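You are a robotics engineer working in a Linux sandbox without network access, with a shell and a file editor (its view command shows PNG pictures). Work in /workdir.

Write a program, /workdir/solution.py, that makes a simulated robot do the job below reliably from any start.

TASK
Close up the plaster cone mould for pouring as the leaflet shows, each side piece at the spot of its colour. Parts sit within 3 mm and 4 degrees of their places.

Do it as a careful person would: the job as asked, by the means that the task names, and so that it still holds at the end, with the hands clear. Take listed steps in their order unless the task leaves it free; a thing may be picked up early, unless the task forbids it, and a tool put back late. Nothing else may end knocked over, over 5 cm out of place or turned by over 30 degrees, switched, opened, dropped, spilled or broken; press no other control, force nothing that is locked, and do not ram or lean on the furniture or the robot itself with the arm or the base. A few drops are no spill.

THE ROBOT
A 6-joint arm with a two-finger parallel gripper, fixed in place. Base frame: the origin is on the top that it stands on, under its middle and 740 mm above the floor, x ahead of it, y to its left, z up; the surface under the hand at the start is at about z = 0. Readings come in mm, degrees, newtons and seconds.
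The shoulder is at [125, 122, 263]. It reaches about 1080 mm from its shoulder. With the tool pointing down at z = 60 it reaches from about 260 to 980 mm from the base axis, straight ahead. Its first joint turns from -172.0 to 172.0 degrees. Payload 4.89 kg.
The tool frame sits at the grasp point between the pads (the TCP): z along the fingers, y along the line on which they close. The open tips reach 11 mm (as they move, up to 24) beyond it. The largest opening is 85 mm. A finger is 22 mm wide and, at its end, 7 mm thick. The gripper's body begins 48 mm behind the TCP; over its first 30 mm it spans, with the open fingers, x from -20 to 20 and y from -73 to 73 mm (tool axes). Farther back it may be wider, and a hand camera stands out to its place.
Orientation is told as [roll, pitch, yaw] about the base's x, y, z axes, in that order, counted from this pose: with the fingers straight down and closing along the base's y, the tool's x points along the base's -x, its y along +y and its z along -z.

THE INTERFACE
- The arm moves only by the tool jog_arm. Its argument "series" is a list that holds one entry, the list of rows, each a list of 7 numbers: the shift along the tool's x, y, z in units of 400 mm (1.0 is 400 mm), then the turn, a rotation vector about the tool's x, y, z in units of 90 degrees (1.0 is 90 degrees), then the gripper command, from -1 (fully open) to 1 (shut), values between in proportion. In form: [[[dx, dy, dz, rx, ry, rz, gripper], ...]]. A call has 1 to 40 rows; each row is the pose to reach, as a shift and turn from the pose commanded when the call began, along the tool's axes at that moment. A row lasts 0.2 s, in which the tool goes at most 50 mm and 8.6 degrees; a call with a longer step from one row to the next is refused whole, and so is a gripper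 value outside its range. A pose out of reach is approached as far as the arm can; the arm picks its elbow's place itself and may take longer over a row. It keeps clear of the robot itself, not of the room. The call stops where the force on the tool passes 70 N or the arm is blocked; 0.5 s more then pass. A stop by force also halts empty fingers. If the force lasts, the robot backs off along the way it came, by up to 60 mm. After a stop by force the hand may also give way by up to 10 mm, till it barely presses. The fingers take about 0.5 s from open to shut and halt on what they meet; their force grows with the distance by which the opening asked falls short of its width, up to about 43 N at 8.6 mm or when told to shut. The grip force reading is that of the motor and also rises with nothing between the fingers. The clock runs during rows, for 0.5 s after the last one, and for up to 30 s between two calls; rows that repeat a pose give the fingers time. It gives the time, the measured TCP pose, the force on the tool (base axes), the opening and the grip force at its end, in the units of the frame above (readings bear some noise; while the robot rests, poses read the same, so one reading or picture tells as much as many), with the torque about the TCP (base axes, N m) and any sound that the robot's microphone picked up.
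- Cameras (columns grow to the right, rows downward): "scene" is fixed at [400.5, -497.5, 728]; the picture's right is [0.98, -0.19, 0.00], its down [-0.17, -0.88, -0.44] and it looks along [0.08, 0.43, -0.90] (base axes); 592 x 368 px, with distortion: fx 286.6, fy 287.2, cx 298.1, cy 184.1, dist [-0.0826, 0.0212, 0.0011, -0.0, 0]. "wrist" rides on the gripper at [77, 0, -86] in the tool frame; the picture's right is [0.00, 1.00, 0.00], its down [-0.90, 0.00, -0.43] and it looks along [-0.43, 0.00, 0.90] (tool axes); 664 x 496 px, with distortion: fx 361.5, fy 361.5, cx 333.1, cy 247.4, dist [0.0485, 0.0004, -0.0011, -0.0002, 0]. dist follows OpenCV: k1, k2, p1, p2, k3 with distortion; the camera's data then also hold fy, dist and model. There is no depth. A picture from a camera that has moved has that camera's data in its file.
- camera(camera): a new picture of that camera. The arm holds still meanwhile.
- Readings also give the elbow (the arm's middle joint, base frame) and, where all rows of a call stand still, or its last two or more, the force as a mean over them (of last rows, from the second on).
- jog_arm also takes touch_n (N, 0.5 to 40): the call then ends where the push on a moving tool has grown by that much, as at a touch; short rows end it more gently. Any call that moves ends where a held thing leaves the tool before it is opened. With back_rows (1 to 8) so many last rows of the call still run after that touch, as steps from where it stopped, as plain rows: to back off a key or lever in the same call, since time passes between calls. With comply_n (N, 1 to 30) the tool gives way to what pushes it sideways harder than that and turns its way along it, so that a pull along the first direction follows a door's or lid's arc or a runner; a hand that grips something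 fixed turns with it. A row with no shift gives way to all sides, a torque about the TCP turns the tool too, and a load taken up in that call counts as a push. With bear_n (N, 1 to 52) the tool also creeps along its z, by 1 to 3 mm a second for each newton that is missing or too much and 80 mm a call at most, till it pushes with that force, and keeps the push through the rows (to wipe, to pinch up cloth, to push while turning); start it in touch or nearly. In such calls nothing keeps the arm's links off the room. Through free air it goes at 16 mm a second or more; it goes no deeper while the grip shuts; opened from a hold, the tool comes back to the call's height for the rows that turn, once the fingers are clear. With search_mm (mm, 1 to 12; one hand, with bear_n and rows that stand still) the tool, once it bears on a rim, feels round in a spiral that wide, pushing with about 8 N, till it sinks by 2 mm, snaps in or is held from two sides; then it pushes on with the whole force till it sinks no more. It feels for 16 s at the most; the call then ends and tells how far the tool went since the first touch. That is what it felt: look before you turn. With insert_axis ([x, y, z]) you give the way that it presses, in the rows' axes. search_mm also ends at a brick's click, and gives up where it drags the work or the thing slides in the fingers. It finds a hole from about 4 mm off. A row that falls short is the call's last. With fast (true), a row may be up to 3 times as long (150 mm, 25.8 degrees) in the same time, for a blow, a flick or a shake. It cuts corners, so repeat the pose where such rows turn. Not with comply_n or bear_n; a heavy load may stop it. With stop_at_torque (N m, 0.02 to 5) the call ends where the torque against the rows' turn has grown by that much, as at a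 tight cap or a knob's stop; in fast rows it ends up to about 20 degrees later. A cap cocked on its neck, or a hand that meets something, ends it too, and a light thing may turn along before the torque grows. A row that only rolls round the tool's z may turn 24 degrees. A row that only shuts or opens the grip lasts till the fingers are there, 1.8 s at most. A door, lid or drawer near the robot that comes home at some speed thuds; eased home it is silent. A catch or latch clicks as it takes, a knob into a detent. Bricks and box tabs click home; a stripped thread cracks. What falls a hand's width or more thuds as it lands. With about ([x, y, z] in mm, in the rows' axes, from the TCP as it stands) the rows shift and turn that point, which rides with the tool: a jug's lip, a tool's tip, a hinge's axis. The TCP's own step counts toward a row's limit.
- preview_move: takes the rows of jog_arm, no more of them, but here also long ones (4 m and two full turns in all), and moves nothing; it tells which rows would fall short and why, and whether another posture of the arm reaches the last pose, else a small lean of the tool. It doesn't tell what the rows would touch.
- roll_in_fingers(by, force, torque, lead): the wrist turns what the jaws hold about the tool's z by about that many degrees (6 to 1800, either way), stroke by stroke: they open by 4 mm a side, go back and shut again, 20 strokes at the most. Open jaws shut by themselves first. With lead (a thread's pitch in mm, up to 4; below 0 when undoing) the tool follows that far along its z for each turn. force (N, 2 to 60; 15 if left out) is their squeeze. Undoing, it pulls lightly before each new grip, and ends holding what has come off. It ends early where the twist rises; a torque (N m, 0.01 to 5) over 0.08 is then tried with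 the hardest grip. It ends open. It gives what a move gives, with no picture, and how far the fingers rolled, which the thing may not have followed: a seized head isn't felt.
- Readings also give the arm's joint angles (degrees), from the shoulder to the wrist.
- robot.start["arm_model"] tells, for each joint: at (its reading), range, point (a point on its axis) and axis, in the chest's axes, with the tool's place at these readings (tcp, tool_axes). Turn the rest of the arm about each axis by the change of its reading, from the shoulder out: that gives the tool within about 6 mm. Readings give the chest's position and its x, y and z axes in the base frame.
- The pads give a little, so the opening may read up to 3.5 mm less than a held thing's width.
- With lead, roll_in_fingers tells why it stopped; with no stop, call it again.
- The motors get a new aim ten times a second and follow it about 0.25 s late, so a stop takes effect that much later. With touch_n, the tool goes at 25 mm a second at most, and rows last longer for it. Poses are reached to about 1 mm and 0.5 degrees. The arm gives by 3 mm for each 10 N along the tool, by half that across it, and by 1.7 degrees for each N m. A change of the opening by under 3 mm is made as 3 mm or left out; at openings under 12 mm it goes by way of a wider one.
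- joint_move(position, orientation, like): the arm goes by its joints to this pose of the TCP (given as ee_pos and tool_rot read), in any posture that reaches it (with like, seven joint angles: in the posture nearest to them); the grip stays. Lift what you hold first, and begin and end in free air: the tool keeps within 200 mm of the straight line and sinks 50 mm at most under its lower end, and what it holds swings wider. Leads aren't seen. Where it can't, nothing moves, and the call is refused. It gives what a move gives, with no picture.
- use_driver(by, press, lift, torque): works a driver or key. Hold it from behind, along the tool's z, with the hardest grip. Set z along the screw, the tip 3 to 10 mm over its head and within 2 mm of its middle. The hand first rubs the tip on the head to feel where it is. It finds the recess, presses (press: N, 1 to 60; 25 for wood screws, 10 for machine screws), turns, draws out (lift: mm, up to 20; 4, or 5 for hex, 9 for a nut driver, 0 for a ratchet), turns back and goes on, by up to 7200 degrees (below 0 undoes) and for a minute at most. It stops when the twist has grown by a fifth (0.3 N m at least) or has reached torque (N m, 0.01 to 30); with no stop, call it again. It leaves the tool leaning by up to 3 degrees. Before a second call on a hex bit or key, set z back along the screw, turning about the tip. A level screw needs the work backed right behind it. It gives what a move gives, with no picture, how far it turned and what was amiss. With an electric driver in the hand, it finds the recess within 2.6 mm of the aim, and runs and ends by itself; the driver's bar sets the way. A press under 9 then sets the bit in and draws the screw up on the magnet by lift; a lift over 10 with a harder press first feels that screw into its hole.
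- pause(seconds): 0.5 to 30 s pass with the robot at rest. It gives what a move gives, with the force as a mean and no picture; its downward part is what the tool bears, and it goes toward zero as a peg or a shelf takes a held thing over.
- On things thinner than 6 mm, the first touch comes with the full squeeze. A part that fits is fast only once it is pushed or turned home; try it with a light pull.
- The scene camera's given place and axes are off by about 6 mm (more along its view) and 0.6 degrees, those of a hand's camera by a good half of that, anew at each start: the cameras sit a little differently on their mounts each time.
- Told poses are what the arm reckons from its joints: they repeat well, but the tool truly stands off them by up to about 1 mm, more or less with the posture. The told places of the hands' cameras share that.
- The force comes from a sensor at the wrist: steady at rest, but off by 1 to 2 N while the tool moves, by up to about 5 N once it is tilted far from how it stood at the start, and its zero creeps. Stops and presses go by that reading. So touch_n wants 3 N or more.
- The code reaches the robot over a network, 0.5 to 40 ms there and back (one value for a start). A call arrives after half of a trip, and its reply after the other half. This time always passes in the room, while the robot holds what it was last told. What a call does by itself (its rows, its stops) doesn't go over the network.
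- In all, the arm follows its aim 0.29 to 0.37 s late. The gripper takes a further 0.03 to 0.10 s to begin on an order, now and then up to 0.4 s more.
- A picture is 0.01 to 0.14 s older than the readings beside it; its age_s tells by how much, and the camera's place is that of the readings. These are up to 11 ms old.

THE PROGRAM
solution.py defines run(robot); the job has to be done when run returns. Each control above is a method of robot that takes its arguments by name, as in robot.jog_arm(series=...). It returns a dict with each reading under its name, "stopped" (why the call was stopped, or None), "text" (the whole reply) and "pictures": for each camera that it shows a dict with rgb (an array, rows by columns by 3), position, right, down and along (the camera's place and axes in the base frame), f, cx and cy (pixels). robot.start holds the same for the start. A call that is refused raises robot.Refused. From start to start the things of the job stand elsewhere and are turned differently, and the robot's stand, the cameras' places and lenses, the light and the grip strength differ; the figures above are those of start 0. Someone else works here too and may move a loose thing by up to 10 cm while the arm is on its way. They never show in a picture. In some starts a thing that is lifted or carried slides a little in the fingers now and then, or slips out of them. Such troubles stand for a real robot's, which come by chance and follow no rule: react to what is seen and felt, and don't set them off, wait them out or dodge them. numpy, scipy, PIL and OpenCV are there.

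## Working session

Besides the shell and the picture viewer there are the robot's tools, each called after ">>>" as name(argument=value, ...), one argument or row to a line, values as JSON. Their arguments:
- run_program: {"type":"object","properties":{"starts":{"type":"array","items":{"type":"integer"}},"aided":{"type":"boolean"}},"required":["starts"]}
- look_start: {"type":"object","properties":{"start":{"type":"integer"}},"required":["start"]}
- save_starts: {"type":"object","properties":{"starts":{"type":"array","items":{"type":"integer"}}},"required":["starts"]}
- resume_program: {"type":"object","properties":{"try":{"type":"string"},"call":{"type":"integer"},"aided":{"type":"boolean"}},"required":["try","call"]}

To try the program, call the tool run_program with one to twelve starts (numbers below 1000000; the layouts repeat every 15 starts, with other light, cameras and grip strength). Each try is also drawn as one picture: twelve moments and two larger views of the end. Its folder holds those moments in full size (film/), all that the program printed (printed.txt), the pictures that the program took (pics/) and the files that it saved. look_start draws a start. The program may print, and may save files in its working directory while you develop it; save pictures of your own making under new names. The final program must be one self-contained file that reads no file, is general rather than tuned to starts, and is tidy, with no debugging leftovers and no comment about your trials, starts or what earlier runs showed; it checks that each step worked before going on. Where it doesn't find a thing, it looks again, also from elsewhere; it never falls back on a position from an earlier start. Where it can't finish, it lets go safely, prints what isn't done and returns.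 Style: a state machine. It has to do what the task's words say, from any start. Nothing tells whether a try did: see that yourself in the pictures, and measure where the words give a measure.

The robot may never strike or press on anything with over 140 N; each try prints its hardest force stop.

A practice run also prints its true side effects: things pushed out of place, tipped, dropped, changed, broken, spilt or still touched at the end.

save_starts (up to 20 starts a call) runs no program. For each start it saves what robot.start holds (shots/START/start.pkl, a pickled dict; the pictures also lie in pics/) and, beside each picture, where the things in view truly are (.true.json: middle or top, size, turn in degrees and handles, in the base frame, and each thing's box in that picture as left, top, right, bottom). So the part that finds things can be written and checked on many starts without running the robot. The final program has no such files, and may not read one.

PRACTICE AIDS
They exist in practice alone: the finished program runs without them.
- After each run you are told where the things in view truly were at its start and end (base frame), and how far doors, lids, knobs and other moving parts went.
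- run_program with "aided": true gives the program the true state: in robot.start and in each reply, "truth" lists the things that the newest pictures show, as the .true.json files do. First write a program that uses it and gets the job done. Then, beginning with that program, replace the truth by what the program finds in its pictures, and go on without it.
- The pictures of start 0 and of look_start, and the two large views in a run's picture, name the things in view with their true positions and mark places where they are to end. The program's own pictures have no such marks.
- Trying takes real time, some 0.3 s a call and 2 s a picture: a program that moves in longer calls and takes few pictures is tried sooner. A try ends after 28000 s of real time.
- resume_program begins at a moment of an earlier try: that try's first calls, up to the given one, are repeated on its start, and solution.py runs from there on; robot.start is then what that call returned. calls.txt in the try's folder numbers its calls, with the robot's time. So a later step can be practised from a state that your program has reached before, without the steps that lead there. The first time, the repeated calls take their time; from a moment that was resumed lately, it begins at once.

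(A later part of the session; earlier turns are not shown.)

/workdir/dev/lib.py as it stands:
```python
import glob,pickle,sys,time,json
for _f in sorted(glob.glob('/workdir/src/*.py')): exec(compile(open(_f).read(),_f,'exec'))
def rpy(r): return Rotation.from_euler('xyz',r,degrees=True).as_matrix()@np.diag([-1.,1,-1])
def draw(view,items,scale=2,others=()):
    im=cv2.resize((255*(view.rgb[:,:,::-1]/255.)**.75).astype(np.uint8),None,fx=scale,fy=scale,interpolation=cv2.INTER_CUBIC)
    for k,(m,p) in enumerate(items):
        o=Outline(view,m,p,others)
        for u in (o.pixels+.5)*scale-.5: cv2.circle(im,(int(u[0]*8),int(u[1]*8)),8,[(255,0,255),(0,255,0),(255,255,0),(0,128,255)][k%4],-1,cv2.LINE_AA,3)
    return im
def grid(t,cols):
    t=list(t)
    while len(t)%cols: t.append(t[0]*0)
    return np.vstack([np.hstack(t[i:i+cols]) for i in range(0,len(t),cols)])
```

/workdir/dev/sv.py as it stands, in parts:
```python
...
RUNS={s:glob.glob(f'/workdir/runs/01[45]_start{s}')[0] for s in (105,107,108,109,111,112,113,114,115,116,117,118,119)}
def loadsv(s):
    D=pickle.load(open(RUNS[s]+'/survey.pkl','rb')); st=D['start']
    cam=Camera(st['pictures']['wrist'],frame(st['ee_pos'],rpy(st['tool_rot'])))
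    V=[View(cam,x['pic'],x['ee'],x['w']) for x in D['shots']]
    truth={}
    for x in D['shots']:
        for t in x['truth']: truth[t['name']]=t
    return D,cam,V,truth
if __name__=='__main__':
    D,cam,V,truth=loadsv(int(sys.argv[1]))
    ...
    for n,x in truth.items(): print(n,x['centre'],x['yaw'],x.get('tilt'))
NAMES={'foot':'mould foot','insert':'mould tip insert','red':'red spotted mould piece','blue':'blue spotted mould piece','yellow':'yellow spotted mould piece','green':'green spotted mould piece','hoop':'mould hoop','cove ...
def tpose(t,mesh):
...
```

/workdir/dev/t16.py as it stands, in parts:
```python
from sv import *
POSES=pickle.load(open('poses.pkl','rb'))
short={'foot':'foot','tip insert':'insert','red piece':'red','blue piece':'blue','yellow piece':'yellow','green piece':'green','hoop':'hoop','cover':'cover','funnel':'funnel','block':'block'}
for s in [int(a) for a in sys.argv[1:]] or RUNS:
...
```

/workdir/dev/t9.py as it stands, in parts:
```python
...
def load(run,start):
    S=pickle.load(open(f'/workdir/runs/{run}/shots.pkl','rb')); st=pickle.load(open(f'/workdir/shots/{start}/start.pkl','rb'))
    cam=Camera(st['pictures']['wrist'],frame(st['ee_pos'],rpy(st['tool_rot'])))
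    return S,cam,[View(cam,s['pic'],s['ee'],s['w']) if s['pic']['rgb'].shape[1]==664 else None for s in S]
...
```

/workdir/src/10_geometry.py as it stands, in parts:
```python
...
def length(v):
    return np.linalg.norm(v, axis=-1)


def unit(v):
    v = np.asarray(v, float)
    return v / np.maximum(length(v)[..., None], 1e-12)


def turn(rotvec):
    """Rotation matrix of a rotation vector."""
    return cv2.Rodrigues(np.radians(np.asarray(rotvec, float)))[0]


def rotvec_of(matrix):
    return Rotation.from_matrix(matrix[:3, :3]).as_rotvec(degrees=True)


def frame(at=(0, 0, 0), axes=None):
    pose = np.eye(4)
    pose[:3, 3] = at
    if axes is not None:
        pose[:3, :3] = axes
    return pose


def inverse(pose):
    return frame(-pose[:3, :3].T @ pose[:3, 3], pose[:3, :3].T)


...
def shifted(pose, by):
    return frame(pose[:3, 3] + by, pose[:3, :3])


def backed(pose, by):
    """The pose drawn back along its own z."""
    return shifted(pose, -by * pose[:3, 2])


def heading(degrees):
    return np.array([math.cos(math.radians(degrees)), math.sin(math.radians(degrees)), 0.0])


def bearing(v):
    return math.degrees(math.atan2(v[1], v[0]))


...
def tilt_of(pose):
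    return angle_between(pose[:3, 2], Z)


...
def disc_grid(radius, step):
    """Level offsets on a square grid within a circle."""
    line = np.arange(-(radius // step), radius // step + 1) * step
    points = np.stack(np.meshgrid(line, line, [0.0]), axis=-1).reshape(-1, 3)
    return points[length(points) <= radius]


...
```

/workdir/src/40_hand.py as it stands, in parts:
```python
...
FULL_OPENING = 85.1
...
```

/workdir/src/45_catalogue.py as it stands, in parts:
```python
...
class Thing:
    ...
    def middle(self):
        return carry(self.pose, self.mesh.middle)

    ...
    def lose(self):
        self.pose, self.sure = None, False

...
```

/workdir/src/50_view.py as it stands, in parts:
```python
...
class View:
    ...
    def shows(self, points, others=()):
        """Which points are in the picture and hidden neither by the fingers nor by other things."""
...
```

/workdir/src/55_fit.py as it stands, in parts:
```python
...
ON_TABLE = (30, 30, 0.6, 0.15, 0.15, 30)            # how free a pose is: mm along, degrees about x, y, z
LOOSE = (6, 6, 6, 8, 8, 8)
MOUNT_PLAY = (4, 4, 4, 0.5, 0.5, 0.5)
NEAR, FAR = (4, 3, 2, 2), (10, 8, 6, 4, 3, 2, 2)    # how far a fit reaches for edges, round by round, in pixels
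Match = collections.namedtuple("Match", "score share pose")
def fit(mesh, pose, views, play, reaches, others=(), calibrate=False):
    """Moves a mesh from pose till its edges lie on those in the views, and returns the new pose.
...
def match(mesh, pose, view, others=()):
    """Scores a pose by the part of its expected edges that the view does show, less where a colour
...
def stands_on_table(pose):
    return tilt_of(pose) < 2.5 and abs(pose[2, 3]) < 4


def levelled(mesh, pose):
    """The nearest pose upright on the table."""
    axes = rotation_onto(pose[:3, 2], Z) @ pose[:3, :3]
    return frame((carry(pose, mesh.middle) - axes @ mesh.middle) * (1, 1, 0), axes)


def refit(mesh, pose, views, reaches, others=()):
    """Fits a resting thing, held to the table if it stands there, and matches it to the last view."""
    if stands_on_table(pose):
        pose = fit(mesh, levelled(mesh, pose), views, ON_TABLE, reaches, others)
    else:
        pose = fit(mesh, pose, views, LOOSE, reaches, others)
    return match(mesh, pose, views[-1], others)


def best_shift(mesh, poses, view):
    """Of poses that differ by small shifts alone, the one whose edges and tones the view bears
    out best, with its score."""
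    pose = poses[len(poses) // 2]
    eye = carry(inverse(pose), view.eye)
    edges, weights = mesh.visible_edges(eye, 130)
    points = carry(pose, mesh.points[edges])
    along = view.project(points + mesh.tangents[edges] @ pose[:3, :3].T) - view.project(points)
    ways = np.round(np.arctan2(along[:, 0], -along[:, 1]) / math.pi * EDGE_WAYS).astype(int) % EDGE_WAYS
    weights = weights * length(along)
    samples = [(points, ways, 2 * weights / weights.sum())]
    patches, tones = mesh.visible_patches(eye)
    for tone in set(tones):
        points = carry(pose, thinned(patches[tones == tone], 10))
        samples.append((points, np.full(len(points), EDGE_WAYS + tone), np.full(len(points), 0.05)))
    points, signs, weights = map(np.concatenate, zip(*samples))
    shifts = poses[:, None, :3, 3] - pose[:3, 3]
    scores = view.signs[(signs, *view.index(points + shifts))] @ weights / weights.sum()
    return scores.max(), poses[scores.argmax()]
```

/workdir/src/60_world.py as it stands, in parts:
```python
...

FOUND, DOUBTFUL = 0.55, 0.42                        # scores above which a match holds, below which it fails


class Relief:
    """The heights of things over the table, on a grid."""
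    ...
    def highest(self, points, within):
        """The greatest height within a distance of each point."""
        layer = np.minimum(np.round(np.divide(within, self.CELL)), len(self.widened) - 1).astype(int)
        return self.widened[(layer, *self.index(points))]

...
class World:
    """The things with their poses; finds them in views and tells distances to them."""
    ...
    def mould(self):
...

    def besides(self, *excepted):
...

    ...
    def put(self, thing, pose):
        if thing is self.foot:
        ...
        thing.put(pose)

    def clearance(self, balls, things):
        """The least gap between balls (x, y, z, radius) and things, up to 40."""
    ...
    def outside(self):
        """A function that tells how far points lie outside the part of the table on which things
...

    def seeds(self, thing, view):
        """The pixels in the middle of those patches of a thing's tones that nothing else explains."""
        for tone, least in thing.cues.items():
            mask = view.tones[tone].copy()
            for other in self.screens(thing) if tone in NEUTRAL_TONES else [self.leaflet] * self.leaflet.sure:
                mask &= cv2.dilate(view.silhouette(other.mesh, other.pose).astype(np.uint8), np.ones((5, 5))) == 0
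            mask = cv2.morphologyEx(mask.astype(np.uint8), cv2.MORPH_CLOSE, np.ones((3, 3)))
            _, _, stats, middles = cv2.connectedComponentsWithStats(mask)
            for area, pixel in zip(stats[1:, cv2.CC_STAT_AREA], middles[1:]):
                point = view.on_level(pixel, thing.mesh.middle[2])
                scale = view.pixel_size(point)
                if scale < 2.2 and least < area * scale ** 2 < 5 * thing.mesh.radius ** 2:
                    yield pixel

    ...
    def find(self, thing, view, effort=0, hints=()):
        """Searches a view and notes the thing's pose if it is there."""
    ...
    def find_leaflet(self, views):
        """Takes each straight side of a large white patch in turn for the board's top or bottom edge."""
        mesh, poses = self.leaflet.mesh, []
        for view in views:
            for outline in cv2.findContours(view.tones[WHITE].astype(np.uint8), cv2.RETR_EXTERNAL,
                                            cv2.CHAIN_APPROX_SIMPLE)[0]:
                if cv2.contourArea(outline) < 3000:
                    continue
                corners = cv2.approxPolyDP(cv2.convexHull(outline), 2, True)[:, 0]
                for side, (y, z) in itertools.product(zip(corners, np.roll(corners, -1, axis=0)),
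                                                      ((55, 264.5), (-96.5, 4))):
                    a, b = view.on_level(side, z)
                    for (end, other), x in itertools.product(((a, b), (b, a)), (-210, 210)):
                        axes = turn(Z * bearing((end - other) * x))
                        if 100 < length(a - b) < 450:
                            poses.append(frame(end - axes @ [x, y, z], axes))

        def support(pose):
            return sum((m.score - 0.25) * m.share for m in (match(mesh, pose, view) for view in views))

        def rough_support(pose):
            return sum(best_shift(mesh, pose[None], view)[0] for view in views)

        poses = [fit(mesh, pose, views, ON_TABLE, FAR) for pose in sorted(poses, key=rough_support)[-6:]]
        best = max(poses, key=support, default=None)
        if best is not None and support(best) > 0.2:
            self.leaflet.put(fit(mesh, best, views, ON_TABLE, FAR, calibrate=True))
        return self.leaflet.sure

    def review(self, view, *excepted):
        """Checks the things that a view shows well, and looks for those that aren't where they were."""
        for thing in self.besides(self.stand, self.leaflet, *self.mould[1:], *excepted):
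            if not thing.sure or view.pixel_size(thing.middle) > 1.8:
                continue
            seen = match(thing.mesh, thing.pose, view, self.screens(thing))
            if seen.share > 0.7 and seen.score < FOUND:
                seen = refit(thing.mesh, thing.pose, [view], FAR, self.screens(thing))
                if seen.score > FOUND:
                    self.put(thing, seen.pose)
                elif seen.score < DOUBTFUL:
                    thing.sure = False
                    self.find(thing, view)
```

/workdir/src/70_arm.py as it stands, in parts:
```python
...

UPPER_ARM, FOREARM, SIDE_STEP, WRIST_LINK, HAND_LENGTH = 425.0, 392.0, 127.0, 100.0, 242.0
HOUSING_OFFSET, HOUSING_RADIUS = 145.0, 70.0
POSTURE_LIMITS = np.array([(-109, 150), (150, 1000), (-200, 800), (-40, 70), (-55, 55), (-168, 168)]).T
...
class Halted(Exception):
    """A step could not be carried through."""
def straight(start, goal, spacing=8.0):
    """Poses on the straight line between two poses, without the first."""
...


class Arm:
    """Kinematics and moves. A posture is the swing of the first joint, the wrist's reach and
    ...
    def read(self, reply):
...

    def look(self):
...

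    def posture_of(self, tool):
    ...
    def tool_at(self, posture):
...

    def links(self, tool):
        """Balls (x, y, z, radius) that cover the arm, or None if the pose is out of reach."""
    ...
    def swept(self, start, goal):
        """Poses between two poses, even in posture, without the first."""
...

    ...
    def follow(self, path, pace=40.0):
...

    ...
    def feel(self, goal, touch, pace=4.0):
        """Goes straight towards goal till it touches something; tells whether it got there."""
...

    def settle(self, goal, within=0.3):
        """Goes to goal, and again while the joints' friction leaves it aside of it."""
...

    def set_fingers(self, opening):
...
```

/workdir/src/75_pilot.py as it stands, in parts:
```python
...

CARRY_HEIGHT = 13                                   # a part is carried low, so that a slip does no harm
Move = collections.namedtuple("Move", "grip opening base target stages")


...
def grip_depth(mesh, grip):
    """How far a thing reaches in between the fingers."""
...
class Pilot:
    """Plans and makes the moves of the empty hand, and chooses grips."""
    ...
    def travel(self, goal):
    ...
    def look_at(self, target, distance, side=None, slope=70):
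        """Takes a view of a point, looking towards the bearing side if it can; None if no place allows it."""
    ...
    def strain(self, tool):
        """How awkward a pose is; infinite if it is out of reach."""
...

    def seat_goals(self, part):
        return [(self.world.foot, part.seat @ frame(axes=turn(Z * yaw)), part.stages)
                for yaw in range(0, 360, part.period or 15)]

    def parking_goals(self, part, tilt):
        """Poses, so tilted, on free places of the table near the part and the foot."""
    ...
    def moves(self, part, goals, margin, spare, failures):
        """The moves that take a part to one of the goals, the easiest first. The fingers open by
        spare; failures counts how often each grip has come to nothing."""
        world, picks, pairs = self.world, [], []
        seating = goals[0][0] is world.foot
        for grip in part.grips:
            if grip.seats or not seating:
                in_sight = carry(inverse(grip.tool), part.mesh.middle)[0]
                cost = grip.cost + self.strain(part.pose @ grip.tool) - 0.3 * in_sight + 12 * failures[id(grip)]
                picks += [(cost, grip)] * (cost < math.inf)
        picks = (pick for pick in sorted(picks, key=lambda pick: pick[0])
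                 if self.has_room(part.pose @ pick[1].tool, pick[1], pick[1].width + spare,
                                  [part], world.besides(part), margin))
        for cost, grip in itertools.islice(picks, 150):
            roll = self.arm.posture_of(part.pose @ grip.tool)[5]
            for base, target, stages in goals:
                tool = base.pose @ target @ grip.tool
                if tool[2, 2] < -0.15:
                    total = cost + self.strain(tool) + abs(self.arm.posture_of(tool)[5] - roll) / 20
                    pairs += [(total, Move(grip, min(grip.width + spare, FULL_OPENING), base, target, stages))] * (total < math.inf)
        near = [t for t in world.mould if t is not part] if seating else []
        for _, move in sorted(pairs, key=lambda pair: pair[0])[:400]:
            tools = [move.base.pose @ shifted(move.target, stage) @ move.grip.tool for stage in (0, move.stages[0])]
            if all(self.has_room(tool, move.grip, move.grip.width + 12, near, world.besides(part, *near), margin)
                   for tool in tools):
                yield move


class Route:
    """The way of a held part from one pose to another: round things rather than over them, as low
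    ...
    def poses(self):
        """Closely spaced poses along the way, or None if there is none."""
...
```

```bash
cd /workdir && sed -i 's/425.0, 392.0, 127.0, 100.0, 242.0/425.0, 392.0, 134.0, 100.0, 242.0/' src/70_arm.py && cat > src/78_scout.py <<'EOF'

# ---------------------------------------------------------------- looking for things

class Scout:
    """Takes the camera over the table to find things."""

    def __init__(self, pilot):
        self.pilot, self.arm, self.world = pilot, pilot.arm, pilot.world
        cells = self.arm.shoulder * (1, 1, 0) + disc_grid(1000, 50)
        self.cells = cells[(cells[:, 0] > -250) & (Relief([self.world.stand]).highest(cells, 30) == 0)]
        self.covered = np.zeros(len(self.cells), bool)
        self.views = []

    def look_round(self, swing):
        """Views to all sides from high over the table."""
        arm, views = self.arm, []
        arm.go(shifted(arm.tool, Z * max(0, 430 - arm.tool[2, 3])))
        for roll in (-90, 0, 90, 165):
            arm.follow(arm.swept(arm.tool, arm.tool_at([swing, 480, 480, 0, 0, roll])))
            views.append(arm.look())
        return views

    def search_in(self, view, wanted, effort):
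        """Looks in a view for all that is missing, and harder for the wanted things."""
        world = self.world
        for thing in (world.foot, *world.parts, *world.clutter):
            if not thing.sure:
                world.find(thing, view)
        for thing in wanted:
            if not thing.sure and (effort or not thing.period):
                world.find(thing, view, 1)
        shown = [view.shows(self.cells + offset, [world.stand, world.leaflet])
                 for offset in (Z * 95, X * 35, X * -35, Y * 35, Y * -35)]
        self.covered |= np.all(shown, axis=0) & (length(self.cells - view.eye) < 680)
        self.views.append(view)

    def sweep(self, wanted, focus, effort=0):
        """Looks the table over, outwards from focus, till the wanted things and all that stands
        between them have been seen."""
        world, cells = self.world, self.cells
        remoteness = length((cells - focus) @ world.leaflet.pose[:3, :3] * (0.55, 1, 0))
        passed = (Relief([world.leaflet]).highest(cells, 40) > 0) | (remoteness > 620)
        while True:
            left = ~self.covered & ~passed
            if all(thing.sure for thing in wanted):
                left &= world.outside()(cells) < 70
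            if not left.any():
                return all(thing.sure for thing in wanted)
            first = cells[np.where(left, remoteness, math.inf).argmin()]
            passed |= length(cells - first) < 75
            view = self.pilot.look_at(cells[left & (length(cells - first) < 260)].mean(axis=0), 450)
            if view:
                self.search_in(view, wanted, effort)

    def views_of(self, point, distance, sides, slope=65):
        """Views of a point from several sides, counted from the robot's."""
        outward = bearing(point - self.arm.shoulder)
        views = (self.pilot.look_at(point, distance, outward + side, slope) for side in sides)
        return (view for view in views if view)

    def confirm(self, thing):
        """Fixes the pose of a thing from three sides, and tells whether they all bear it out."""
        views, screens = list(self.views_of(thing.middle, 260, (-100, 0, 100))), self.world.screens(thing)
        seen = survey_fit(thing.mesh, thing.pose, views, screens)
        if seen.score > FOUND:
            self.world.put(thing, seen.pose)
        else:
            thing.lose()
        return thing.sure

    def hunt(self, thing):
        """Looks for a thing where it was last seen, from several sides, and then all over the table."""
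        world = self.world
        if thing.place is not None:
            place = thing.place
            for k, view in enumerate(self.views_of(place, 380, (0, 100, -100, 180, 50), 75)):
                world.review(view, thing)
                for effort in range(2 if k < 2 else 3):
                    if world.find(thing, view, effort, [place]) and (stands_on_table(thing.pose) or self.confirm(thing)):
                        return True
            thing.lose()
        for _ in range(2):
            self.covered[:] = False
            focus = carry(world.leaflet.pose, WORK_AREA) if thing.place is None else thing.place
            if self.sweep([thing], focus, 1) and self.confirm(thing):
                return True
        return False
EOF
cat > src/80_job.py <<'EOF'


# ---------------------------------------------------------------- the job

SEATED_WITHIN = 2.2, 3.0                            # mm and degrees
MOST_TRIES, MOST_TROUBLES = 12, 40
State = enum.Enum("State", "FIND_LEAFLET SURVEY MAKE_ROOM CALIBRATE INSPECT LOCATE PLAN PICK CARRY PLACE "
                           "RECOVER TIDY DONE")


class Job:
    """The state machine. Each state has a method of its name that does one step, checks it and
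    returns the next state; a step that fails raises Halted, which leads to RECOVER."""

    def __init__(self, robot):
        self.arm, self.world = Arm(robot), World()
        self.pilot = Pilot(self.arm, self.world)
        self.scout = Scout(self.pilot)
        self.checkpoint = State.FIND_LEAFLET        # where to go on after a trouble
        self.leaflet_home = None
        self.part = self.move = None
        self.hold = None                            # the held part's pose in the tool frame
        self.trail = []                             # its poses since it was picked up
        self.tries, self.grips_failed = collections.Counter(), collections.Counter()

    def run(self):
        state, troubles = State.FIND_LEAFLET, 0
        while state is not State.DONE and troubles < MOST_TROUBLES + 5:
            try:
                state = getattr(self, state.name.lower())()
            except Halted as trouble:
                print(f"{state.name.lower()}: {trouble}")
                troubles += 1
                if troubles >= MOST_TROUBLES:
                    self.checkpoint = State.TIDY
                state = State.RECOVER
        missing = [part.name for part in self.world.parts if not part.seated]
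        print(f"Not done: {', '.join(missing)} not in place." if missing else "The mould is closed.")

    def give_up(self, reason):
        print(f"Giving up: {reason}.")
        return State.TIDY

    # ---- getting ready

    def find_leaflet(self):
        swing = self.arm.posture_of(self.arm.tool)[0]
        for more in (0, 40, 80, -30):
            if self.world.find_leaflet(self.scout.look_round(np.clip(swing + more, -105, 120))):
                self.checkpoint = State.SURVEY
                return State.SURVEY
        return self.give_up("the leaflet is not to be seen")

    def survey(self):
        world = self.world
        self.scout.sweep([world.foot, *world.parts], carry(world.leaflet.pose, WORK_AREA))
        return State.MAKE_ROOM if self.leaflet_home is None else State.CALIBRATE

    def make_room(self):
        """Slides the leaflet aside if the arm's shoulder would brush it."""
        leaflet = self.world.leaflet
        self.leaflet_home = leaflet.pose
        goal = self.pilot.room_for_leaflet()
        if length((goal - leaflet.pose)[:3, 3]) > 1:
            self.slide_leaflet(goal)
        return State.SURVEY

    def slide_leaflet(self, goal):
        arm, pilot, leaflet = self.arm, self.pilot, self.world.leaflet
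        grip = min(leaflet.grips, key=lambda g: g.cost + sum(pilot.strain(p @ g.tool) for p in (leaflet.pose, goal)))
        arm.asked_opening = 60
        pilot.travel(backed(leaflet.pose @ grip.tool, 70))
        if not arm.feel(leaflet.pose @ grip.tool, 8, 8):
            raise Halted("the hand met the leaflet's edge")
        arm.set_fingers(grip.squeeze)
        arm.feel(goal @ grip.tool, 25, 6)
        leaflet.put(levelled(leaflet.mesh, arm.tool @ inverse(grip.tool)))
        arm.set_fingers(60)
        arm.go(backed(arm.tool, 70))
        self.measure_leaflet()

    def measure_leaflet(self):
        leaflet = self.world.leaflet
        views = list(self.scout.views_of(leaflet.middle, 480, (30, 90)))
        seen = survey_fit(leaflet.mesh, leaflet.pose, views, self.world.screens(leaflet))
        if seen.score < DOUBTFUL and not self.world.find_leaflet(views):
            raise Halted("the leaflet is not where it should be")
        if seen.score >= DOUBTFUL:
            leaflet.put(seen.pose)

    def calibrate(self):
        """Finds how the camera sits on the hand from views of the foot from all sides."""
        world, foot = self.world, self.world.foot
        if not foot.sure and not self.scout.hunt(foot):
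            return self.give_up("the foot is not to be seen")
        views = [view for side, distance, slope in ((-135, 290, 70), (-45, 260, 60), (45, 330, 75), (135, 270, 62))
                 for view in self.scout.views_of(foot.middle + Z * 12, distance, [side], slope)]
        if len(views) < 2 or survey_fit(foot.mesh, foot.pose, views, world.screens(foot)).score < DOUBTFUL:
            foot.sure = False
            raise Halted("the foot has moved")
        foot.put(fit(foot.mesh, foot.pose, views, ON_TABLE, (12, *FAR), world.screens(foot), calibrate=True))
        for thing in world.screens(foot)[2:]:
            thing.put(refit(thing.mesh, thing.pose, self.scout.views, FAR[2:], world.screens(thing)).pose)
        self.checkpoint = State.INSPECT
        return State.INSPECT

    # ---- one part after the other

    def is_in_place(self, part):
        off = inverse(self.world.foot.pose @ part.seat) @ part.pose
        yaw = abs((bearing(off[:3, 0]) + part.period / 2) % part.period - part.period / 2) if part.period else 0
        distance = length(carry(off, part.mesh.middle) - part.mesh.middle)
        return distance < SEATED_WITHIN[0] and math.hypot(yaw, tilt_of(off)) < SEATED_WITHIN[1]

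    def inspect(self):
        """Checks the foot and the parts on it, and turns to the first part that is not in place."""
        world, foot = self.world, self.world.foot
        if not foot.sure and not self.scout.hunt(foot):
            return self.give_up("the foot is not to be seen")
        top = max(carry(thing.pose, thing.mesh.corners)[:, 2].max() for thing in world.mould)
        views = list(self.scout.views_of(foot.middle + Z * top * 0.6, 280, (-70, 70), 62))
        seen = survey_fit(foot.mesh, foot.pose, views, world.screens(foot))
        if seen.score < DOUBTFUL:
            foot.sure = False
            raise Halted("the foot has moved")
        world.put(foot, seen.pose)
        for part in world.mould[1:]:
            seen = survey_fit(part.mesh, part.pose, views, world.screens(part), FAR[2:])
            if seen.share > 0.3:
                part.put(seen.pose)
                part.sure = seen.score > SEEN_IN_MOULD
                part.seated = part.sure and self.is_in_place(part)
        world.review(views[-1])
        self.part = next((part for part in world.parts if not part.seated), None)
        return State.LOCATE if self.part else State.TIDY

    def locate(self):
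        part = self.part
        self.tries[part] += 1
        if self.tries[part] > MOST_TRIES:
            return self.give_up(f"the {part.name} does not get into its place")
        if part.sure and stands_on_table(part.pose):
            for view in self.scout.views_of(part.middle, 340, [0], 75):
                self.world.review(view)
        elif part.sure:
            self.scout.confirm(part)
        if not part.sure and not self.scout.hunt(part):
            return self.give_up(f"the {part.name} is not to be seen")
        part.seated = self.is_in_place(part)
        return State.INSPECT if part.seated else State.PLAN

    def plan(self):
        """Chooses a move to the part's place or, if no grip allows that, to a better pose on the table."""
        part, pilot = self.part, self.pilot
        if not part.period:
            part.put(unspun(part.pose))
        seats = [pilot.seat_goals(part)]
        parkings = [pilot.parking_goals(part, tilt) for tilt in (0, 70, 90) if tilt < max(1, tilt_of(part.pose) - 30)]
        for choices, margin, spare in ((seats, 10, 18), (seats, 3, 18), (parkings, 10, 18), (parkings, 3, 18),
                                       (seats, 1.5, 10), (parkings, 1.5, 10)):
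            for goals in choices:
                for move in itertools.islice(pilot.moves(part, goals, margin, spare, self.grips_failed), 4):
                    if self.route(move, inverse(move.grip.tool)):
                        self.move = move
                        return State.PICK
        part.sure = False
        raise Halted(f"there is no way to take the {part.name}")

    def route(self, move, hold):
        goal = move.base.pose @ shifted(move.target, move.stages[0])
        return Route(self.pilot, self.part, hold, move.grip.width, goal).poses()

    def pick(self):
        arm, world, part, grip = self.arm, self.world, self.part, self.move.grip
        depth, planned = grip_depth(part.mesh, grip), part.middle
        arm.asked_opening = self.move.opening
        for back, go in ((depth + 75, self.pilot.travel), (depth + 10, arm.go)):
            go(backed(part.pose @ grip.tool, back))
            view = arm.look()
            seen = refit(part.mesh, part.pose, [view], FAR, world.screens(part))
            part.sure = seen.score > DOUBTFUL
            if part.sure:
                part.put(seen.pose)
            if not part.sure or length(part.middle - planned) > 8:
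                raise Halted(f"the {part.name} is not where it was")
            if world.review(view, part):
                return State.PLAN
        self.grips_failed[id(grip)] += 1
        if not arm.feel(part.pose @ grip.tool, 6, 8):
            raise Halted(f"the fingers met something on their way to the {part.name}")
        arm.settle(part.pose @ grip.tool, 0.6)
        self.hold, self.trail = inverse(arm.tool) @ part.pose, [part.pose]
        arm.set_fingers(grip.squeeze)
        self.watch()
        self.grips_failed[id(grip)] -= 1
        return State.CARRY

    def watch(self):
        """Takes a view of the held part and renews its pose in the hand. Halts if it has gone."""
        arm, part, grip = self.arm, self.part, self.move.grip
        view, screens, best = arm.look(), self.world.screens(part), Match(0, 0, None)
        part.put(view.tool @ self.hold)
        for slide, swing in ((0, 0), (7, 0), (14, 0), (4, 10), (4, -10), (22, 0), (8, 22), (8, -22)):
            guess = view.tool @ frame(Z * slide, turn(Y * swing)) @ self.hold
            seen = match(part.mesh, fit(part.mesh, guess, [view], LOOSE, FAR, screens), view, screens)
            best = max(best, seen, key=lambda m: m.score)
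            if best.score > SEEN_IN_HAND:
                break
        if best.score < DOUBTFUL:
            part.sure = False
            raise Halted(f"the {part.name} has left the hand")
        part.put(best.pose)
        self.hold = inverse(view.tool) @ part.pose
        if not -5 < arm.opening - grip.width < 4:
            raise Halted(f"the {part.name} is not gripped well")
        return view

    def slip(self):
        """How far the part has slid out of the fingers, as a share of the grip's depth, and how far it has turned."""
        grip = self.move.grip
        off = self.hold @ grip.tool
        return off[2, 3] / grip_depth(self.part.mesh, grip), length(rotvec_of(off))

    def carry(self):
        """Carries the part in short legs, and looks after each at it and at what lies ahead."""
        arm, part = self.arm, self.part
        way = self.route(self.move, self.hold)
        if way is None:
            raise Halted(f"there is no way for the {part.name}")
        hold = self.hold
        while way:
            leg, way = way[:LEG if len(self.trail) > 1 else 5], way[LEG if len(self.trail) > 1 else 5:]
            self.trail += leg
            arm.follow(straight(arm.tool, leg[0] @ inverse(self.hold)) + [p @ inverse(self.hold) for p in leg[1:]], 16)
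            view = self.watch()
            slid, turned = self.slip()
            if (slid > 0.4 or turned > 10) and self.world.is_over_bare_table(part, part.pose):
                raise Halted(f"the {part.name} has slid in the fingers")
            if self.world.review(view, part):
                return State.CARRY
        return State.PLACE

    def tool_for(self, offset):
        return self.move.base.pose @ shifted(self.move.target, offset) @ inverse(self.hold)

    def align(self):
        """Renews the poses of the held part and of the foot from one and the same view."""
        view, world, foot = self.watch(), self.world, self.world.foot
        screens = world.screens(foot)
        seen = match(foot.mesh, fit(foot.mesh, foot.pose, [view], STEADY, FAR[2:], screens), view, screens)
        if seen.share > 0.1 and seen.score < DOUBTFUL:
            foot.sure = False
            raise Halted("the foot has moved")
        world.put(foot, seen.pose)

    def place(self):
        """Brings the part down by stages till it rests, and lets go of it."""
        arm, part, move = self.arm, self.part, self.move
        seating = move.base is self.world.foot
        for nudge in ((0, 0, 0), (0, 0, 0), X, -X, Y, -Y) if seating else [(0, 0, 0)]:
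            for stage in move.stages[-1:] if len(self.trail) == 0 else move.stages:
                if not arm.feel(self.tool_for(stage), 10, 8):
                    raise Halted(f"the {part.name} met something on its way in")
                self.align() if seating else self.watch()
            above = move.stages[-1] + nudge
            arm.settle(self.tool_for(above))
            arm.feel(self.tool_for(above * (1, 1, 0) - Z * (3 if seating else 12)), 6, 3)
            self.watch()
            if not seating or (inverse(move.base.pose @ move.target) @ part.pose)[2, 3] < 1.8:
                self.let_go()
                part.seated = seating
                return State.INSPECT if seating else State.LOCATE
            arm.go(self.tool_for(move.stages[-1]), 8)
        raise Halted(f"the {part.name} does not go home")

    def let_go(self):
        arm = self.arm
        arm.set_fingers(max(arm.opening, self.move.grip.width) + 12)
        self.hold = None
        self.draw_back(grip_depth(self.part.mesh, self.move.grip) + 25)

    def draw_back(self, distance):
        """Draws the hand back along the fingers or, where the arm can't do that, upwards."""
        arm = self.arm
        goals = (backed(arm.tool, distance), shifted(arm.tool, Z * distance))
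        arm.go(next((goal for goal in goals if arm.links(goal) is not None), goals[1]), 15)

    # ---- troubles and the end

    def recover(self):
        """Sets down what is still held, on the bare table if it can, and takes the hand clear."""
        arm, part = self.arm, self.part
        if self.hold is not None:
            trail, self.trail = self.trail, []
            if arm.opening > arm.asked_opening + 1 or part.sure:
                while trail and not self.world.is_over_bare_table(part, arm.tool @ self.hold):
                    arm.go(trail[-4:][0] @ inverse(self.hold), 16)
                    del trail[-4:]
                lowest = min(carry(arm.tool @ self.hold, part.mesh.corners)[:, 2].min(), arm.tool[2, 3] - 20)
                arm.feel(shifted(arm.tool, -Z * (lowest + 3)), 5)
            part.put(arm.tool @ self.hold)
            part.sure = False
            self.let_go()
        else:
            arm.set_fingers(max(arm.asked_opening, arm.opening, 30))
            if arm.tool[2, 3] < 330:
                self.draw_back(60)
        return self.checkpoint

    def tidy(self):
        """Puts the leaflet back and lifts the hand clear."""
        arm, home = self.arm, self.leaflet_home
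        self.checkpoint = State.TIDY
        if home is not None and length((home - self.world.leaflet.pose)[:2, 3]) > 12:
            self.slide_leaflet(home)
        arm.go(shifted(arm.tool, Z * max(0, 330 - arm.tool[2, 3])))
        return State.DONE


def run(robot):
    Job(robot).run()
EOF
python - <<'EOF'
import re
p='/workdir/src/55_fit.py'; s=open(p).read()
s=s.replace('''LOOSE = (6, 6, 6, 8, 8, 8)
''','''LOOSE = (6, 6, 6, 8, 8, 8)
STEADY = (2, 2, 0.5, 0.1, 0.1, 1)
''')
s=s.replace('''def best_shift(''','''def survey_fit(mesh, pose, views, others, reaches=FAR):
    """Fits a resting thing to several views, and scores it by all of them."""
    if not views:
        return Match(0.0, 0.0, pose)
    pose = refit(mesh, pose, views, reaches, others).pose
    scores, shares = np.array([match(mesh, pose, view, others)[:2] for view in views]).T
    return Match(scores @ shares / max(shares.sum(), 1e-9), shares.max(), pose)


def best_shift(''')
s=s.replace('''def refit(''','''def unspun(pose):
    """The pose of a round thing, spun about its own z till its x lies level."""
    z = pose[:3, 2]
    x = unit(np.cross(Z, z)) if 3 < tilt_of(pose) < 177 else pose[:3, 0]
    return frame(pose[:3, 3], np.array([x, np.cross(z, x), z]).T)


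def refit(''')
open(p,'w').write(s)
p='/workdir/src/60_world.py'; s=open(p).read()
s=s.replace('''FOUND, DOUBTFUL = 0.55, 0.42                        # scores above which a match holds, below which it fails
''','''FOUND, DOUBTFUL = 0.55, 0.42                        # scores above which a match holds, below which it fails
SEEN_IN_HAND, SEEN_IN_MOULD = 0.62, 0.33
WORK_AREA = (0, -330, 0)                            # where the search begins: in front of the leaflet
''')
s=s.replace('''    def seeds(self''','''    def is_over_bare_table(self, thing, pose):
        return Relief(self.besides(thing)).highest(carry(pose, thing.mesh.surface), 6).max() == 0

    def seeds(self''')
s=s.replace('''        """Checks the things that a view shows well, and looks for those that aren't where they were."""
''','''        """Checks the things that a view shows well, and looks for those that aren't where they were.
        Tells whether any has moved."""
        moved = False
''')
s=s.replace('''                seen = refit(thing.mesh, thing.pose, [view], FAR, self.screens(thing))
                if seen.score > FOUND:
                    self.put(thing, seen.pose)
                elif seen.score < DOUBTFUL:
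                    thing.sure = False
                    self.find(thing, view)
''','''                seen, before = refit(thing.mesh, thing.pose, [view], FAR, self.screens(thing)), thing.middle
                if seen.score > FOUND:
                    self.put(thing, seen.pose)
                elif seen.score < DOUBTFUL:
                    thing.sure = False
                    self.find(thing, view)
                moved |= length(thing.middle - before) > 8
        return moved
''')
s=s.replace('''            self.leaflet.put(fit(mesh, best, views, ON_TABLE, FAR, calibrate=True))
''','''            self.leaflet.put(fit(mesh, best, views, ON_TABLE, FAR, calibrate=True))
            self.footings += [carry(self.leaflet.pose, (x, -60, 0))[:2] for x in (-200, 200)]
''')
open(p,'w').write(s)
p='/workdir/src/75_pilot.py'; s=open(p).read()
s=s.replace('''CARRY_HEIGHT = 13                                   # a part is carried low, so that a slip does no harm
''','''CARRY_HEIGHT = 13                                   # a part is carried low, so that a slip does no harm
LEG = 14                                            # how many poses of a route are run between two looks
''')
s=s.replace('''    def seat_goals(self''','''    def room_for_leaflet(self):
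        """The nearest pose of the leaflet at which it is clear of the turning shoulder and of other things."""
        world, leaflet = self.world, self.world.leaflet
        ring = np.array([[*(self.arm.shoulder + heading(swing + 90) * HOUSING_OFFSET), HOUSING_RADIUS]
                         for swing in np.arange(*POSTURE_LIMITS[:, 0], 3)])
        low = leaflet.mesh.surface[leaflet.mesh.surface[:, 2] < 110][::4]
        choices = []
        for along, back in itertools.product(range(-90, 91, 10), (0, 10, 20)):
            pose = leaflet.pose @ frame((along, back, 0))
            to_shoulder = (leaflet.mesh.tree.query(carry(inverse(pose), ring[:, :3]))[0] - HOUSING_RADIUS).min()
            to_things = world.clearance(np.c_[carry(pose, low), np.zeros(len(low))], world.besides(leaflet))
            pinch = 10 * max(0, 12 - to_shoulder) + 30 * max(0, 8 - to_things) * bool(along or back)
            choices.append((pinch + abs(along) + 2 * back + 15 * bool(along or back), pose))
        return min(choices, key=lambda choice: choice[0])[1]

    def seat_goals(self''')
open(p,'w').write(s)
EOF
cat > dev/t19.py <<'EOF'
from sv import *
np.set_printoptions(suppress=True,linewidth=200,precision=1)
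POSES=pickle.load(open('poses.pkl','rb'))
short={'foot':'foot','tip insert':'insert','red piece':'red','blue piece':'blue','yellow piece':'yellow','green piece':'green','hoop':'hoop','cover':'cover','funnel':'funnel','block':'block','leaflet':'leaflet'}
class R: pass
def setup(s):
    r=R(); r.start=pickle.load(open(f'/workdir/shots/{s%15}/start.pkl','rb'))
    J=Job(r); W=J.world; P=POSES[s][0]
    D,cam,V,truth=loadsv(s)
    for t in W.things:
        if short.get(t.name) in P: t.put(P[short[t.name]]); W.footings.append(t.middle[:2])
    tr=truth['leaflet']; R_=turn(Z*tr['yaw']); W.leaflet.put(frame(np.array(tr['centre'])*(1,1,0),R_))
    W.footings+=[carry(W.leaflet.pose,(x,-60,0))[:2] for x in (-200,200)]
    casts=[t for x in D['shots'] for t in x['truth'] if 'cast' in t['name']]
    if casts: W.clutter[1].put(frame(np.array(casts[0]['centre'])*(1,1,0)))
    return J
if __name__=='__main__':
  for s in [int(a) for a in sys.argv[1:]] or RUNS:
    J=setup(s); W=J.world; t0=time.time()
    g=J.pilot.room_for_leaflet(); print('=====',s,s%15,'leaflet shift',(inverse(W.leaflet.pose)@g)[:2,3],f'{time.time()-t0:.1f}s',[t.name for t in W.things if t.pose is None]); W.leaflet.put(g)
    for part in W.parts:
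        if part.pose is None: continue
        J.part=part
        for k in range(3):
            t0=time.time()
            try: J.plan()
            except Halted as e: print(part.name,'FAIL',e,part.middle); break
            m=J.move; t1=time.time(); way=J.route(m,inverse(m.grip.tool)); t2=time.time()
            hs=[carry(p,part.mesh.corners)[:,2].min() for p in way]; L=sum(length((a-b)[:3,3]) for a,b in zip(way,way[1:]))
            goal=m.base.pose@m.target
            print(f'{part.name:13}',m.base.name[:5],part.middle[:2].round(),'open',round(m.opening-m.grip.width),'cost',m.grip.cost,'pick',J.arm.posture_of(part.pose@m.grip.tool).round(),'put',J.arm.posture_of(goal@m.grip.tool)[3:].round(),f'n {len(way)} L {L:.0f} h mean {np.mean(hs):.0f} max {max(hs):.0f}  {t1-t0:.1f}s {t2-t1:.1f}s')
            part.put(goal)
            if m.base is W.foot: part.seated=True; break
EOF
cd dev && python t19.py 105 108 113
```

```text
===== 105 0 leaflet shift [70.  0.] 0.3s ['plaster cone']Traceback (most recent call last):
  File "/workdir/dev/t19.py", line 26, in <module>
    try: J.plan()
         ~~~~~~^^
  File "/workdir/src/80_job.py", line 162, in plan
    for move in itertools.islice(pilot.moves(part, goals, margin, spare, self.grips_failed), 4):
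                ~~~~~~~~~~~~~~~~^^^^^^^^^^^^^^^^^^^^^^^^^^^^^^^^^^^^^^^^^^^^^^^^^^^^^^^^^^^^^^^
  File "/workdir/src/75_pilot.py", line 139, in moves
    picks += [(cost, grip)] * (cost < math.inf)
             ~~~~~~~~~~~~~~~^~~~~~~~~~~~~~~~~~~
TypeError: can't multiply sequence by non-int of type 'numpy.bool'
```

```bash
cd /workdir && python - <<'EOF'
p='/workdir/src/75_pilot.py'; s=open(p).read()
s=s.replace('''                picks += [(cost, grip)] * (cost < math.inf)
''','''                if cost < math.inf:
                    picks.append((cost, grip))
''')
s=s.replace('''                    pairs += [(total, Move(grip, min(grip.width + spare, FULL_OPENING), base, target, stages))] * (total < math.inf)
''','''                    if total < math.inf:
                        pairs.append((total, Move(grip, min(grip.width + spare, FULL_OPENING), base, target, stages)))
''')
open(p,'w').write(s)
EOF
cd dev && python t19.py 105 108 113
```

```text
===== 105 0 leaflet shift [70.  0.] 0.3s ['plaster cone']
tip insert    foot [ 771. -204.] open 18 cost 0 pick [ -26.  728.   14.   -0.   -0. -130.] put [   0.   -0. -128.] n 126 L 534 h mean 21 max 49  1.4s 0.3s
red piece     foot [ 270. -304.] open 18 cost 0 pick [ -75.  352.   64.    0.    0. -132.] put [  0.  -0. -27.] n 70 L 269 h mean 38 max 50  0.4s 0.1s
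blue piece    foot [ 596. -445.] open 18 cost 0 pick [-50. 683.  64.  -0.   0. -50.] put [ 0. -0. 68.] n 91 L 200 h mean 32 max 49  0.3s 0.1s
yellow piece  foot [ 690. -259.] open 18 cost 0 pick [-34. 668.  64.   0.   0. -17.] put [  0.  -0. -19.] n 66 L 310 h mean 23 max 49  0.3s 0.1s
green piece   foot [ 290. -435.] open 18 cost 0 pick [-78. 472.  64.   0.  -0.  29.] put [ 0. -0. 65.] n 36 L 166 h mean 33 max 50  0.3s 0.1s
hoop          foot [  91. -403.] open 18 cost 0 pick [-98. 439.   7.   0.  -0. -48.] put [  0.  -0. -62.] n 140 L 625 h mean 47 max 136  0.4s 0.3s
cover         foot [ 926. -334.] open 18 cost 0 pick [-31. 881.  18.   7.   7. -42.] put [  8.   6. -41.] n 134 L 613 h mean 51 max 139  1.5s 0.3s
funnel        foot [ 602. -261.] open 18 cost 0 pick [-39. 587.  44.   0.   0. 134.] put [  0.  -0. 127.] n 83 L 339 h mean 83 max 168  1.5s 0.2s
===== 108 3 leaflet shift [0. 0.] 0.3s ['plaster cone']
tip insert    foot [417. 544.] open 18 cost 0 pick [ 45. 637.  13.   0.   0.  81.] put [ 0. -0. 86.] n 72 L 337 h mean 26 max 49  1.3s 0.2s
red piece     foot [320. 124.] open 18 cost 0 pick [ -4. 309.  58. -12.  -0.  -2.] put [-11.  -5. -21.] n 59 L 169 h mean 31 max 49  0.2s 0.1s
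blue piece    foot [311. 504.] open 18 cost 0 pick [ 50. 555.  63.   0.  -0.  32.] put [ 0. -0. 73.] n 65 L 199 h mean 28 max 49  0.3s 0.1s
yellow piece  foot [195. 570.] open 18 cost 0 pick [ 64. 572.  64.   0.  -0.  21.] put [ -0.  -0. -13.] n 60 L 278 h mean 24 max 49  0.4s 0.1s
green piece   foot [451. 242.] open 18 cost 0 pick [ 17. 469.  62.  -4.  -4. -43.] put [-3.  5. 64.] n 110 L 355 h mean 36 max 105  0.7s 0.1s
hoop          foot [257. -20.] open 18 cost 0 pick [-37. 311.  -5. -18.  -4. -12.] put [-13. -13. -46.] n 135 L 425 h mean 69 max 136  0.3s 0.2s
cover         foot [256. 760.] open 18 cost 0 pick [ 66. 773.  21.  -0.  -0. -78.] put [  0.  -0. -79.] n 122 L 578 h mean 52 max 139  1.4s 0.2s
funnel        foot [441. 462.] open 18 cost 0 pick [  38.  583.   44.   -0.   -0. -134.] put [   0.   -0. -139.] n 85 L 402 h mean 69 max 168  1.2s 0.2s
===== 113 8 leaflet shift [20. -0.] 0.3s ['plaster cone']
tip insert    foot [ 283. -431.] open 18 cost 0 pick [-79. 466.  14.  -0.   0. 124.] put [  0.  -0. 125.] n 47 L 218 h mean 34 max 50  1.5s 0.1s
red piece     foot [ 202. -234.] open 18 cost 0 pick [-85. 287.  62.  -7.  -3. 117.] put [ 6. -5. -4.] n 138 L 371 h mean 21 max 49  0.3s 0.2s
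blue piece    foot [ 591. -385.] open 18 cost 0 pick [-47. 645.  64.   0.  -0. -22.] put [   0.   -0. -101.] n 84 L 370 h mean 31 max 49  0.5s 0.2s
yellow piece  foot [ 537. -201.] open 18 cost 0 pick [-38. 500.  64.   0.  -0. -29.] put [  0.  -0. -15.] n 111 L 515 h mean 19 max 50  0.6s 0.2s
green piece   foot [ 207. -473.] open 18 cost 0 pick [-88. 474.  64.   0.   0. -11.] put [ 0. -0. 80.] n 72 L 345 h mean 29 max 50  0.3s 0.2s
hoop          foot [  67. -420.] open 18 cost 0 pick [-105.  467.    7.   -0.   -0.  -18.] put [  0.  -0. -50.] n 99 L 474 h mean 66 max 137  0.4s 0.3s
cover         foot [ 744. -302.] open 18 cost 0 pick [-34. 735.  22.   0.  -0. 140.] put [  0.  -0. 140.] n 92 L 447 h mean 65 max 139  1.4s 0.2s
funnel        foot [ 753. -514.] open 18 cost 0 pick [-45. 852.  45.   0.  -0.  78.] put [ 0. -0. 80.] n 113 L 508 h mean 57 max 168  1.2s 0.3s
```

```bash
cd /workdir/dev && python t19.py 107 109 111 112 114 115 116 117 118 119 > t19.txt 2>&1; grep -c . t19.txt; grep -E "=====|FAIL|robot|open 10|Error" t19.txt; awk '{for(i=1;i<=NF;i++) if($i=="max" && $(i+1)>55 && ($1!="hoop" && $1!="cover" && $1!="funnel")) print}' t19.txt; grep -E "hoop|cover" t19.txt
```

```text
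91
===== 107 2 leaflet shift [0. 0.] 0.2s ['plaster cone']
===== 109 4 leaflet shift [70.  0.] 0.3s ['plaster cone']
===== 111 6 leaflet shift [0. 0.] 0.3s ['plaster cone']
red piece     robot [343. -90.] open 18 cost 10 pick [-47. 300.  37. -10.   2.  10.] put [-10.   1.   4.] n 16 L 58 h mean 12 max 13  0.3s 0.1s
===== 112 7 leaflet shift [0. 0.] 0.3s ['plaster cone']
===== 114 9 leaflet shift [20.  0.] 0.3s ['plaster cone']
===== 115 10 leaflet shift [40. -0.] 0.3s ['plaster cone']
===== 116 11 leaflet shift [20.  0.] 0.3s ['plaster cone']
===== 117 12 leaflet shift [10. 20.] 0.3s ['plaster cone']
hoop FAIL there is no way to take the hoop [ 106.5 -310.3    9.1]
===== 118 13 leaflet shift [0. 0.] 0.3s ['plaster cone']
===== 119 14 leaflet shift [50.  0.] 0.3s ['plaster cone']
red piece     foot [ 452. -306.] open 18 cost 0 pick [-54. 470.  63.  -0.   0.  57.] put [   0.    0. -100.] n 126 L 355 h mean 34 max 57  0.4s 0.2s
red piece     foot [ 337. -187.] open 18 cost 0 pick [-59. 298.  64.   0.   0.  48.] put [   0.   -0. -104.] n 129 L 365 h mean 32 max 57  0.4s 0.2s
hoop          foot [ 169. -430.] open 18 cost 0 pick [-88. 487.   7.   0.  -0. -36.] put [ 0.  0. 31.] n 113 L 519 h mean 58 max 136  0.4s 0.2s
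cover         foot [ 931. -219.] open 18 cost 0 pick [-22. 850.  18.   9.  -4.  23.] put [10. -3. 20.] n 131 L 550 h mean 59 max 139  1.6s 0.3s
hoop          foot [  75. -414.] open 18 cost 0 pick [-108.  456.    8.    0.   -0.    5.] put [ -0.  -0. -55.] n 125 L 546 h mean 66 max 137  0.4s 0.3s
cover         foot [ 826. -318.] open 18 cost 0 pick [-32. 818.  23.   0.   0. -66.] put [ -0.  -0. -61.] n 105 L 489 h mean 60 max 139  1.4s 0.2s
hoop          foot [ 297. -266.] open 18 cost 0 pick [-59. 351.   7.   0.  -0. -89.] put [  0.  -0. -69.] n 149 L 645 h mean 52 max 136  0.5s 0.2s
cover         foot [803. 412.] open 18 cost 0 pick [ 20. 839.  22.   0.  -0. -61.] put [  0.   0. -61.] n 188 L 737 h mean 43 max 139  1.6s 0.3s
hoop          foot [ 185. -271.] open 18 cost 0 pick [-96. 321.   7.   0.   0.  15.] put [ 0. -0. 27.] n 100 L 444 h mean 60 max 136  0.4s 0.2s
cover         foot [ 802. -273.] open 18 cost 0 pick [-30. 779.  22.   0.  -0. 112.] put [  0.  -0. 106.] n 96 L 445 h mean 60 max 139  1.4s 0.2s
hoop          foot [ 142. -331.] open 18 cost 0 pick [-102.  370.    7.   -0.   -0.   14.] put [-0.  0. 52.] n 118 L 527 h mean 53 max 137  0.4s 0.2s
cover         foot [ 900. -157.] open 18 cost 0 pick [ -20.  844.   22.    0.    0. -144.] put [  -0.    0. -138.] n 111 L 503 h mean 53 max 140  1.4s 0.2s
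hoop          foot [ 101. -331.] open 18 cost 0 pick [-99. 372.   7.   0.   0. -37.] put [   0.    0. -115.] n 169 L 522 h mean 54 max 137  0.4s 0.3s
cover         foot [ 888. -231.] open 18 cost 0 pick [-25. 849.  22.   0.   0. 134.] put [  0.   0. 133.] n 113 L 513 h mean 54 max 140  1.4s 0.2s
hoop          foot [ 150. -378.] open 18 cost 0 pick [-106.  304.    7.   -0.   -0.  123.] put [  0.  -0. 108.] n 86 L 406 h mean 74 max 137  0.4s 0.2s
cover         foot [ 858. -206.] open 18 cost 0 pick [-24. 813.  22.   0.   0.  90.] put [ 0. -0. 86.] n 143 L 678 h mean 44 max 139  1.4s 0.3s
hoop FAIL there is no way to take the hoop [ 106.5 -310.3    9.1]
cover         foot [ 912. -380.] open 18 cost 0 pick [-28. 828.  -8.  24. -14.  28.] put [ 26. -12.  23.] n 132 L 610 h mean 47 max 139  1.0s 0.3s
hoop          foot [356.  47.] open 18 cost 0 pick [ -5. 308.   7.  -0.  -0. -76.] put [  0.  -0. -45.] n 121 L 551 h mean 57 max 136  0.4s 0.3s
cover         foot [183. 800.] open 18 cost 0 pick [ 72. 798.  23.   0.  -0.  81.] put [ 0. -0. 85.] n 105 L 463 h mean 59 max 139  1.4s 0.2s
hoop          foot [ 101. -354.] open 18 cost 0 pick [ -97.  301.    7.    0.   -0. -132.] put [  -0.    0. -144.] n 104 L 488 h mean 59 max 136  0.4s 0.2s
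cover         foot [ 886. -336.] open 18 cost 0 pick [-31. 882.  22.  -0.  -0. 118.] put [ -0.   0. 121.] n 119 L 563 h mean 54 max 139  1.6s 0.4s
```

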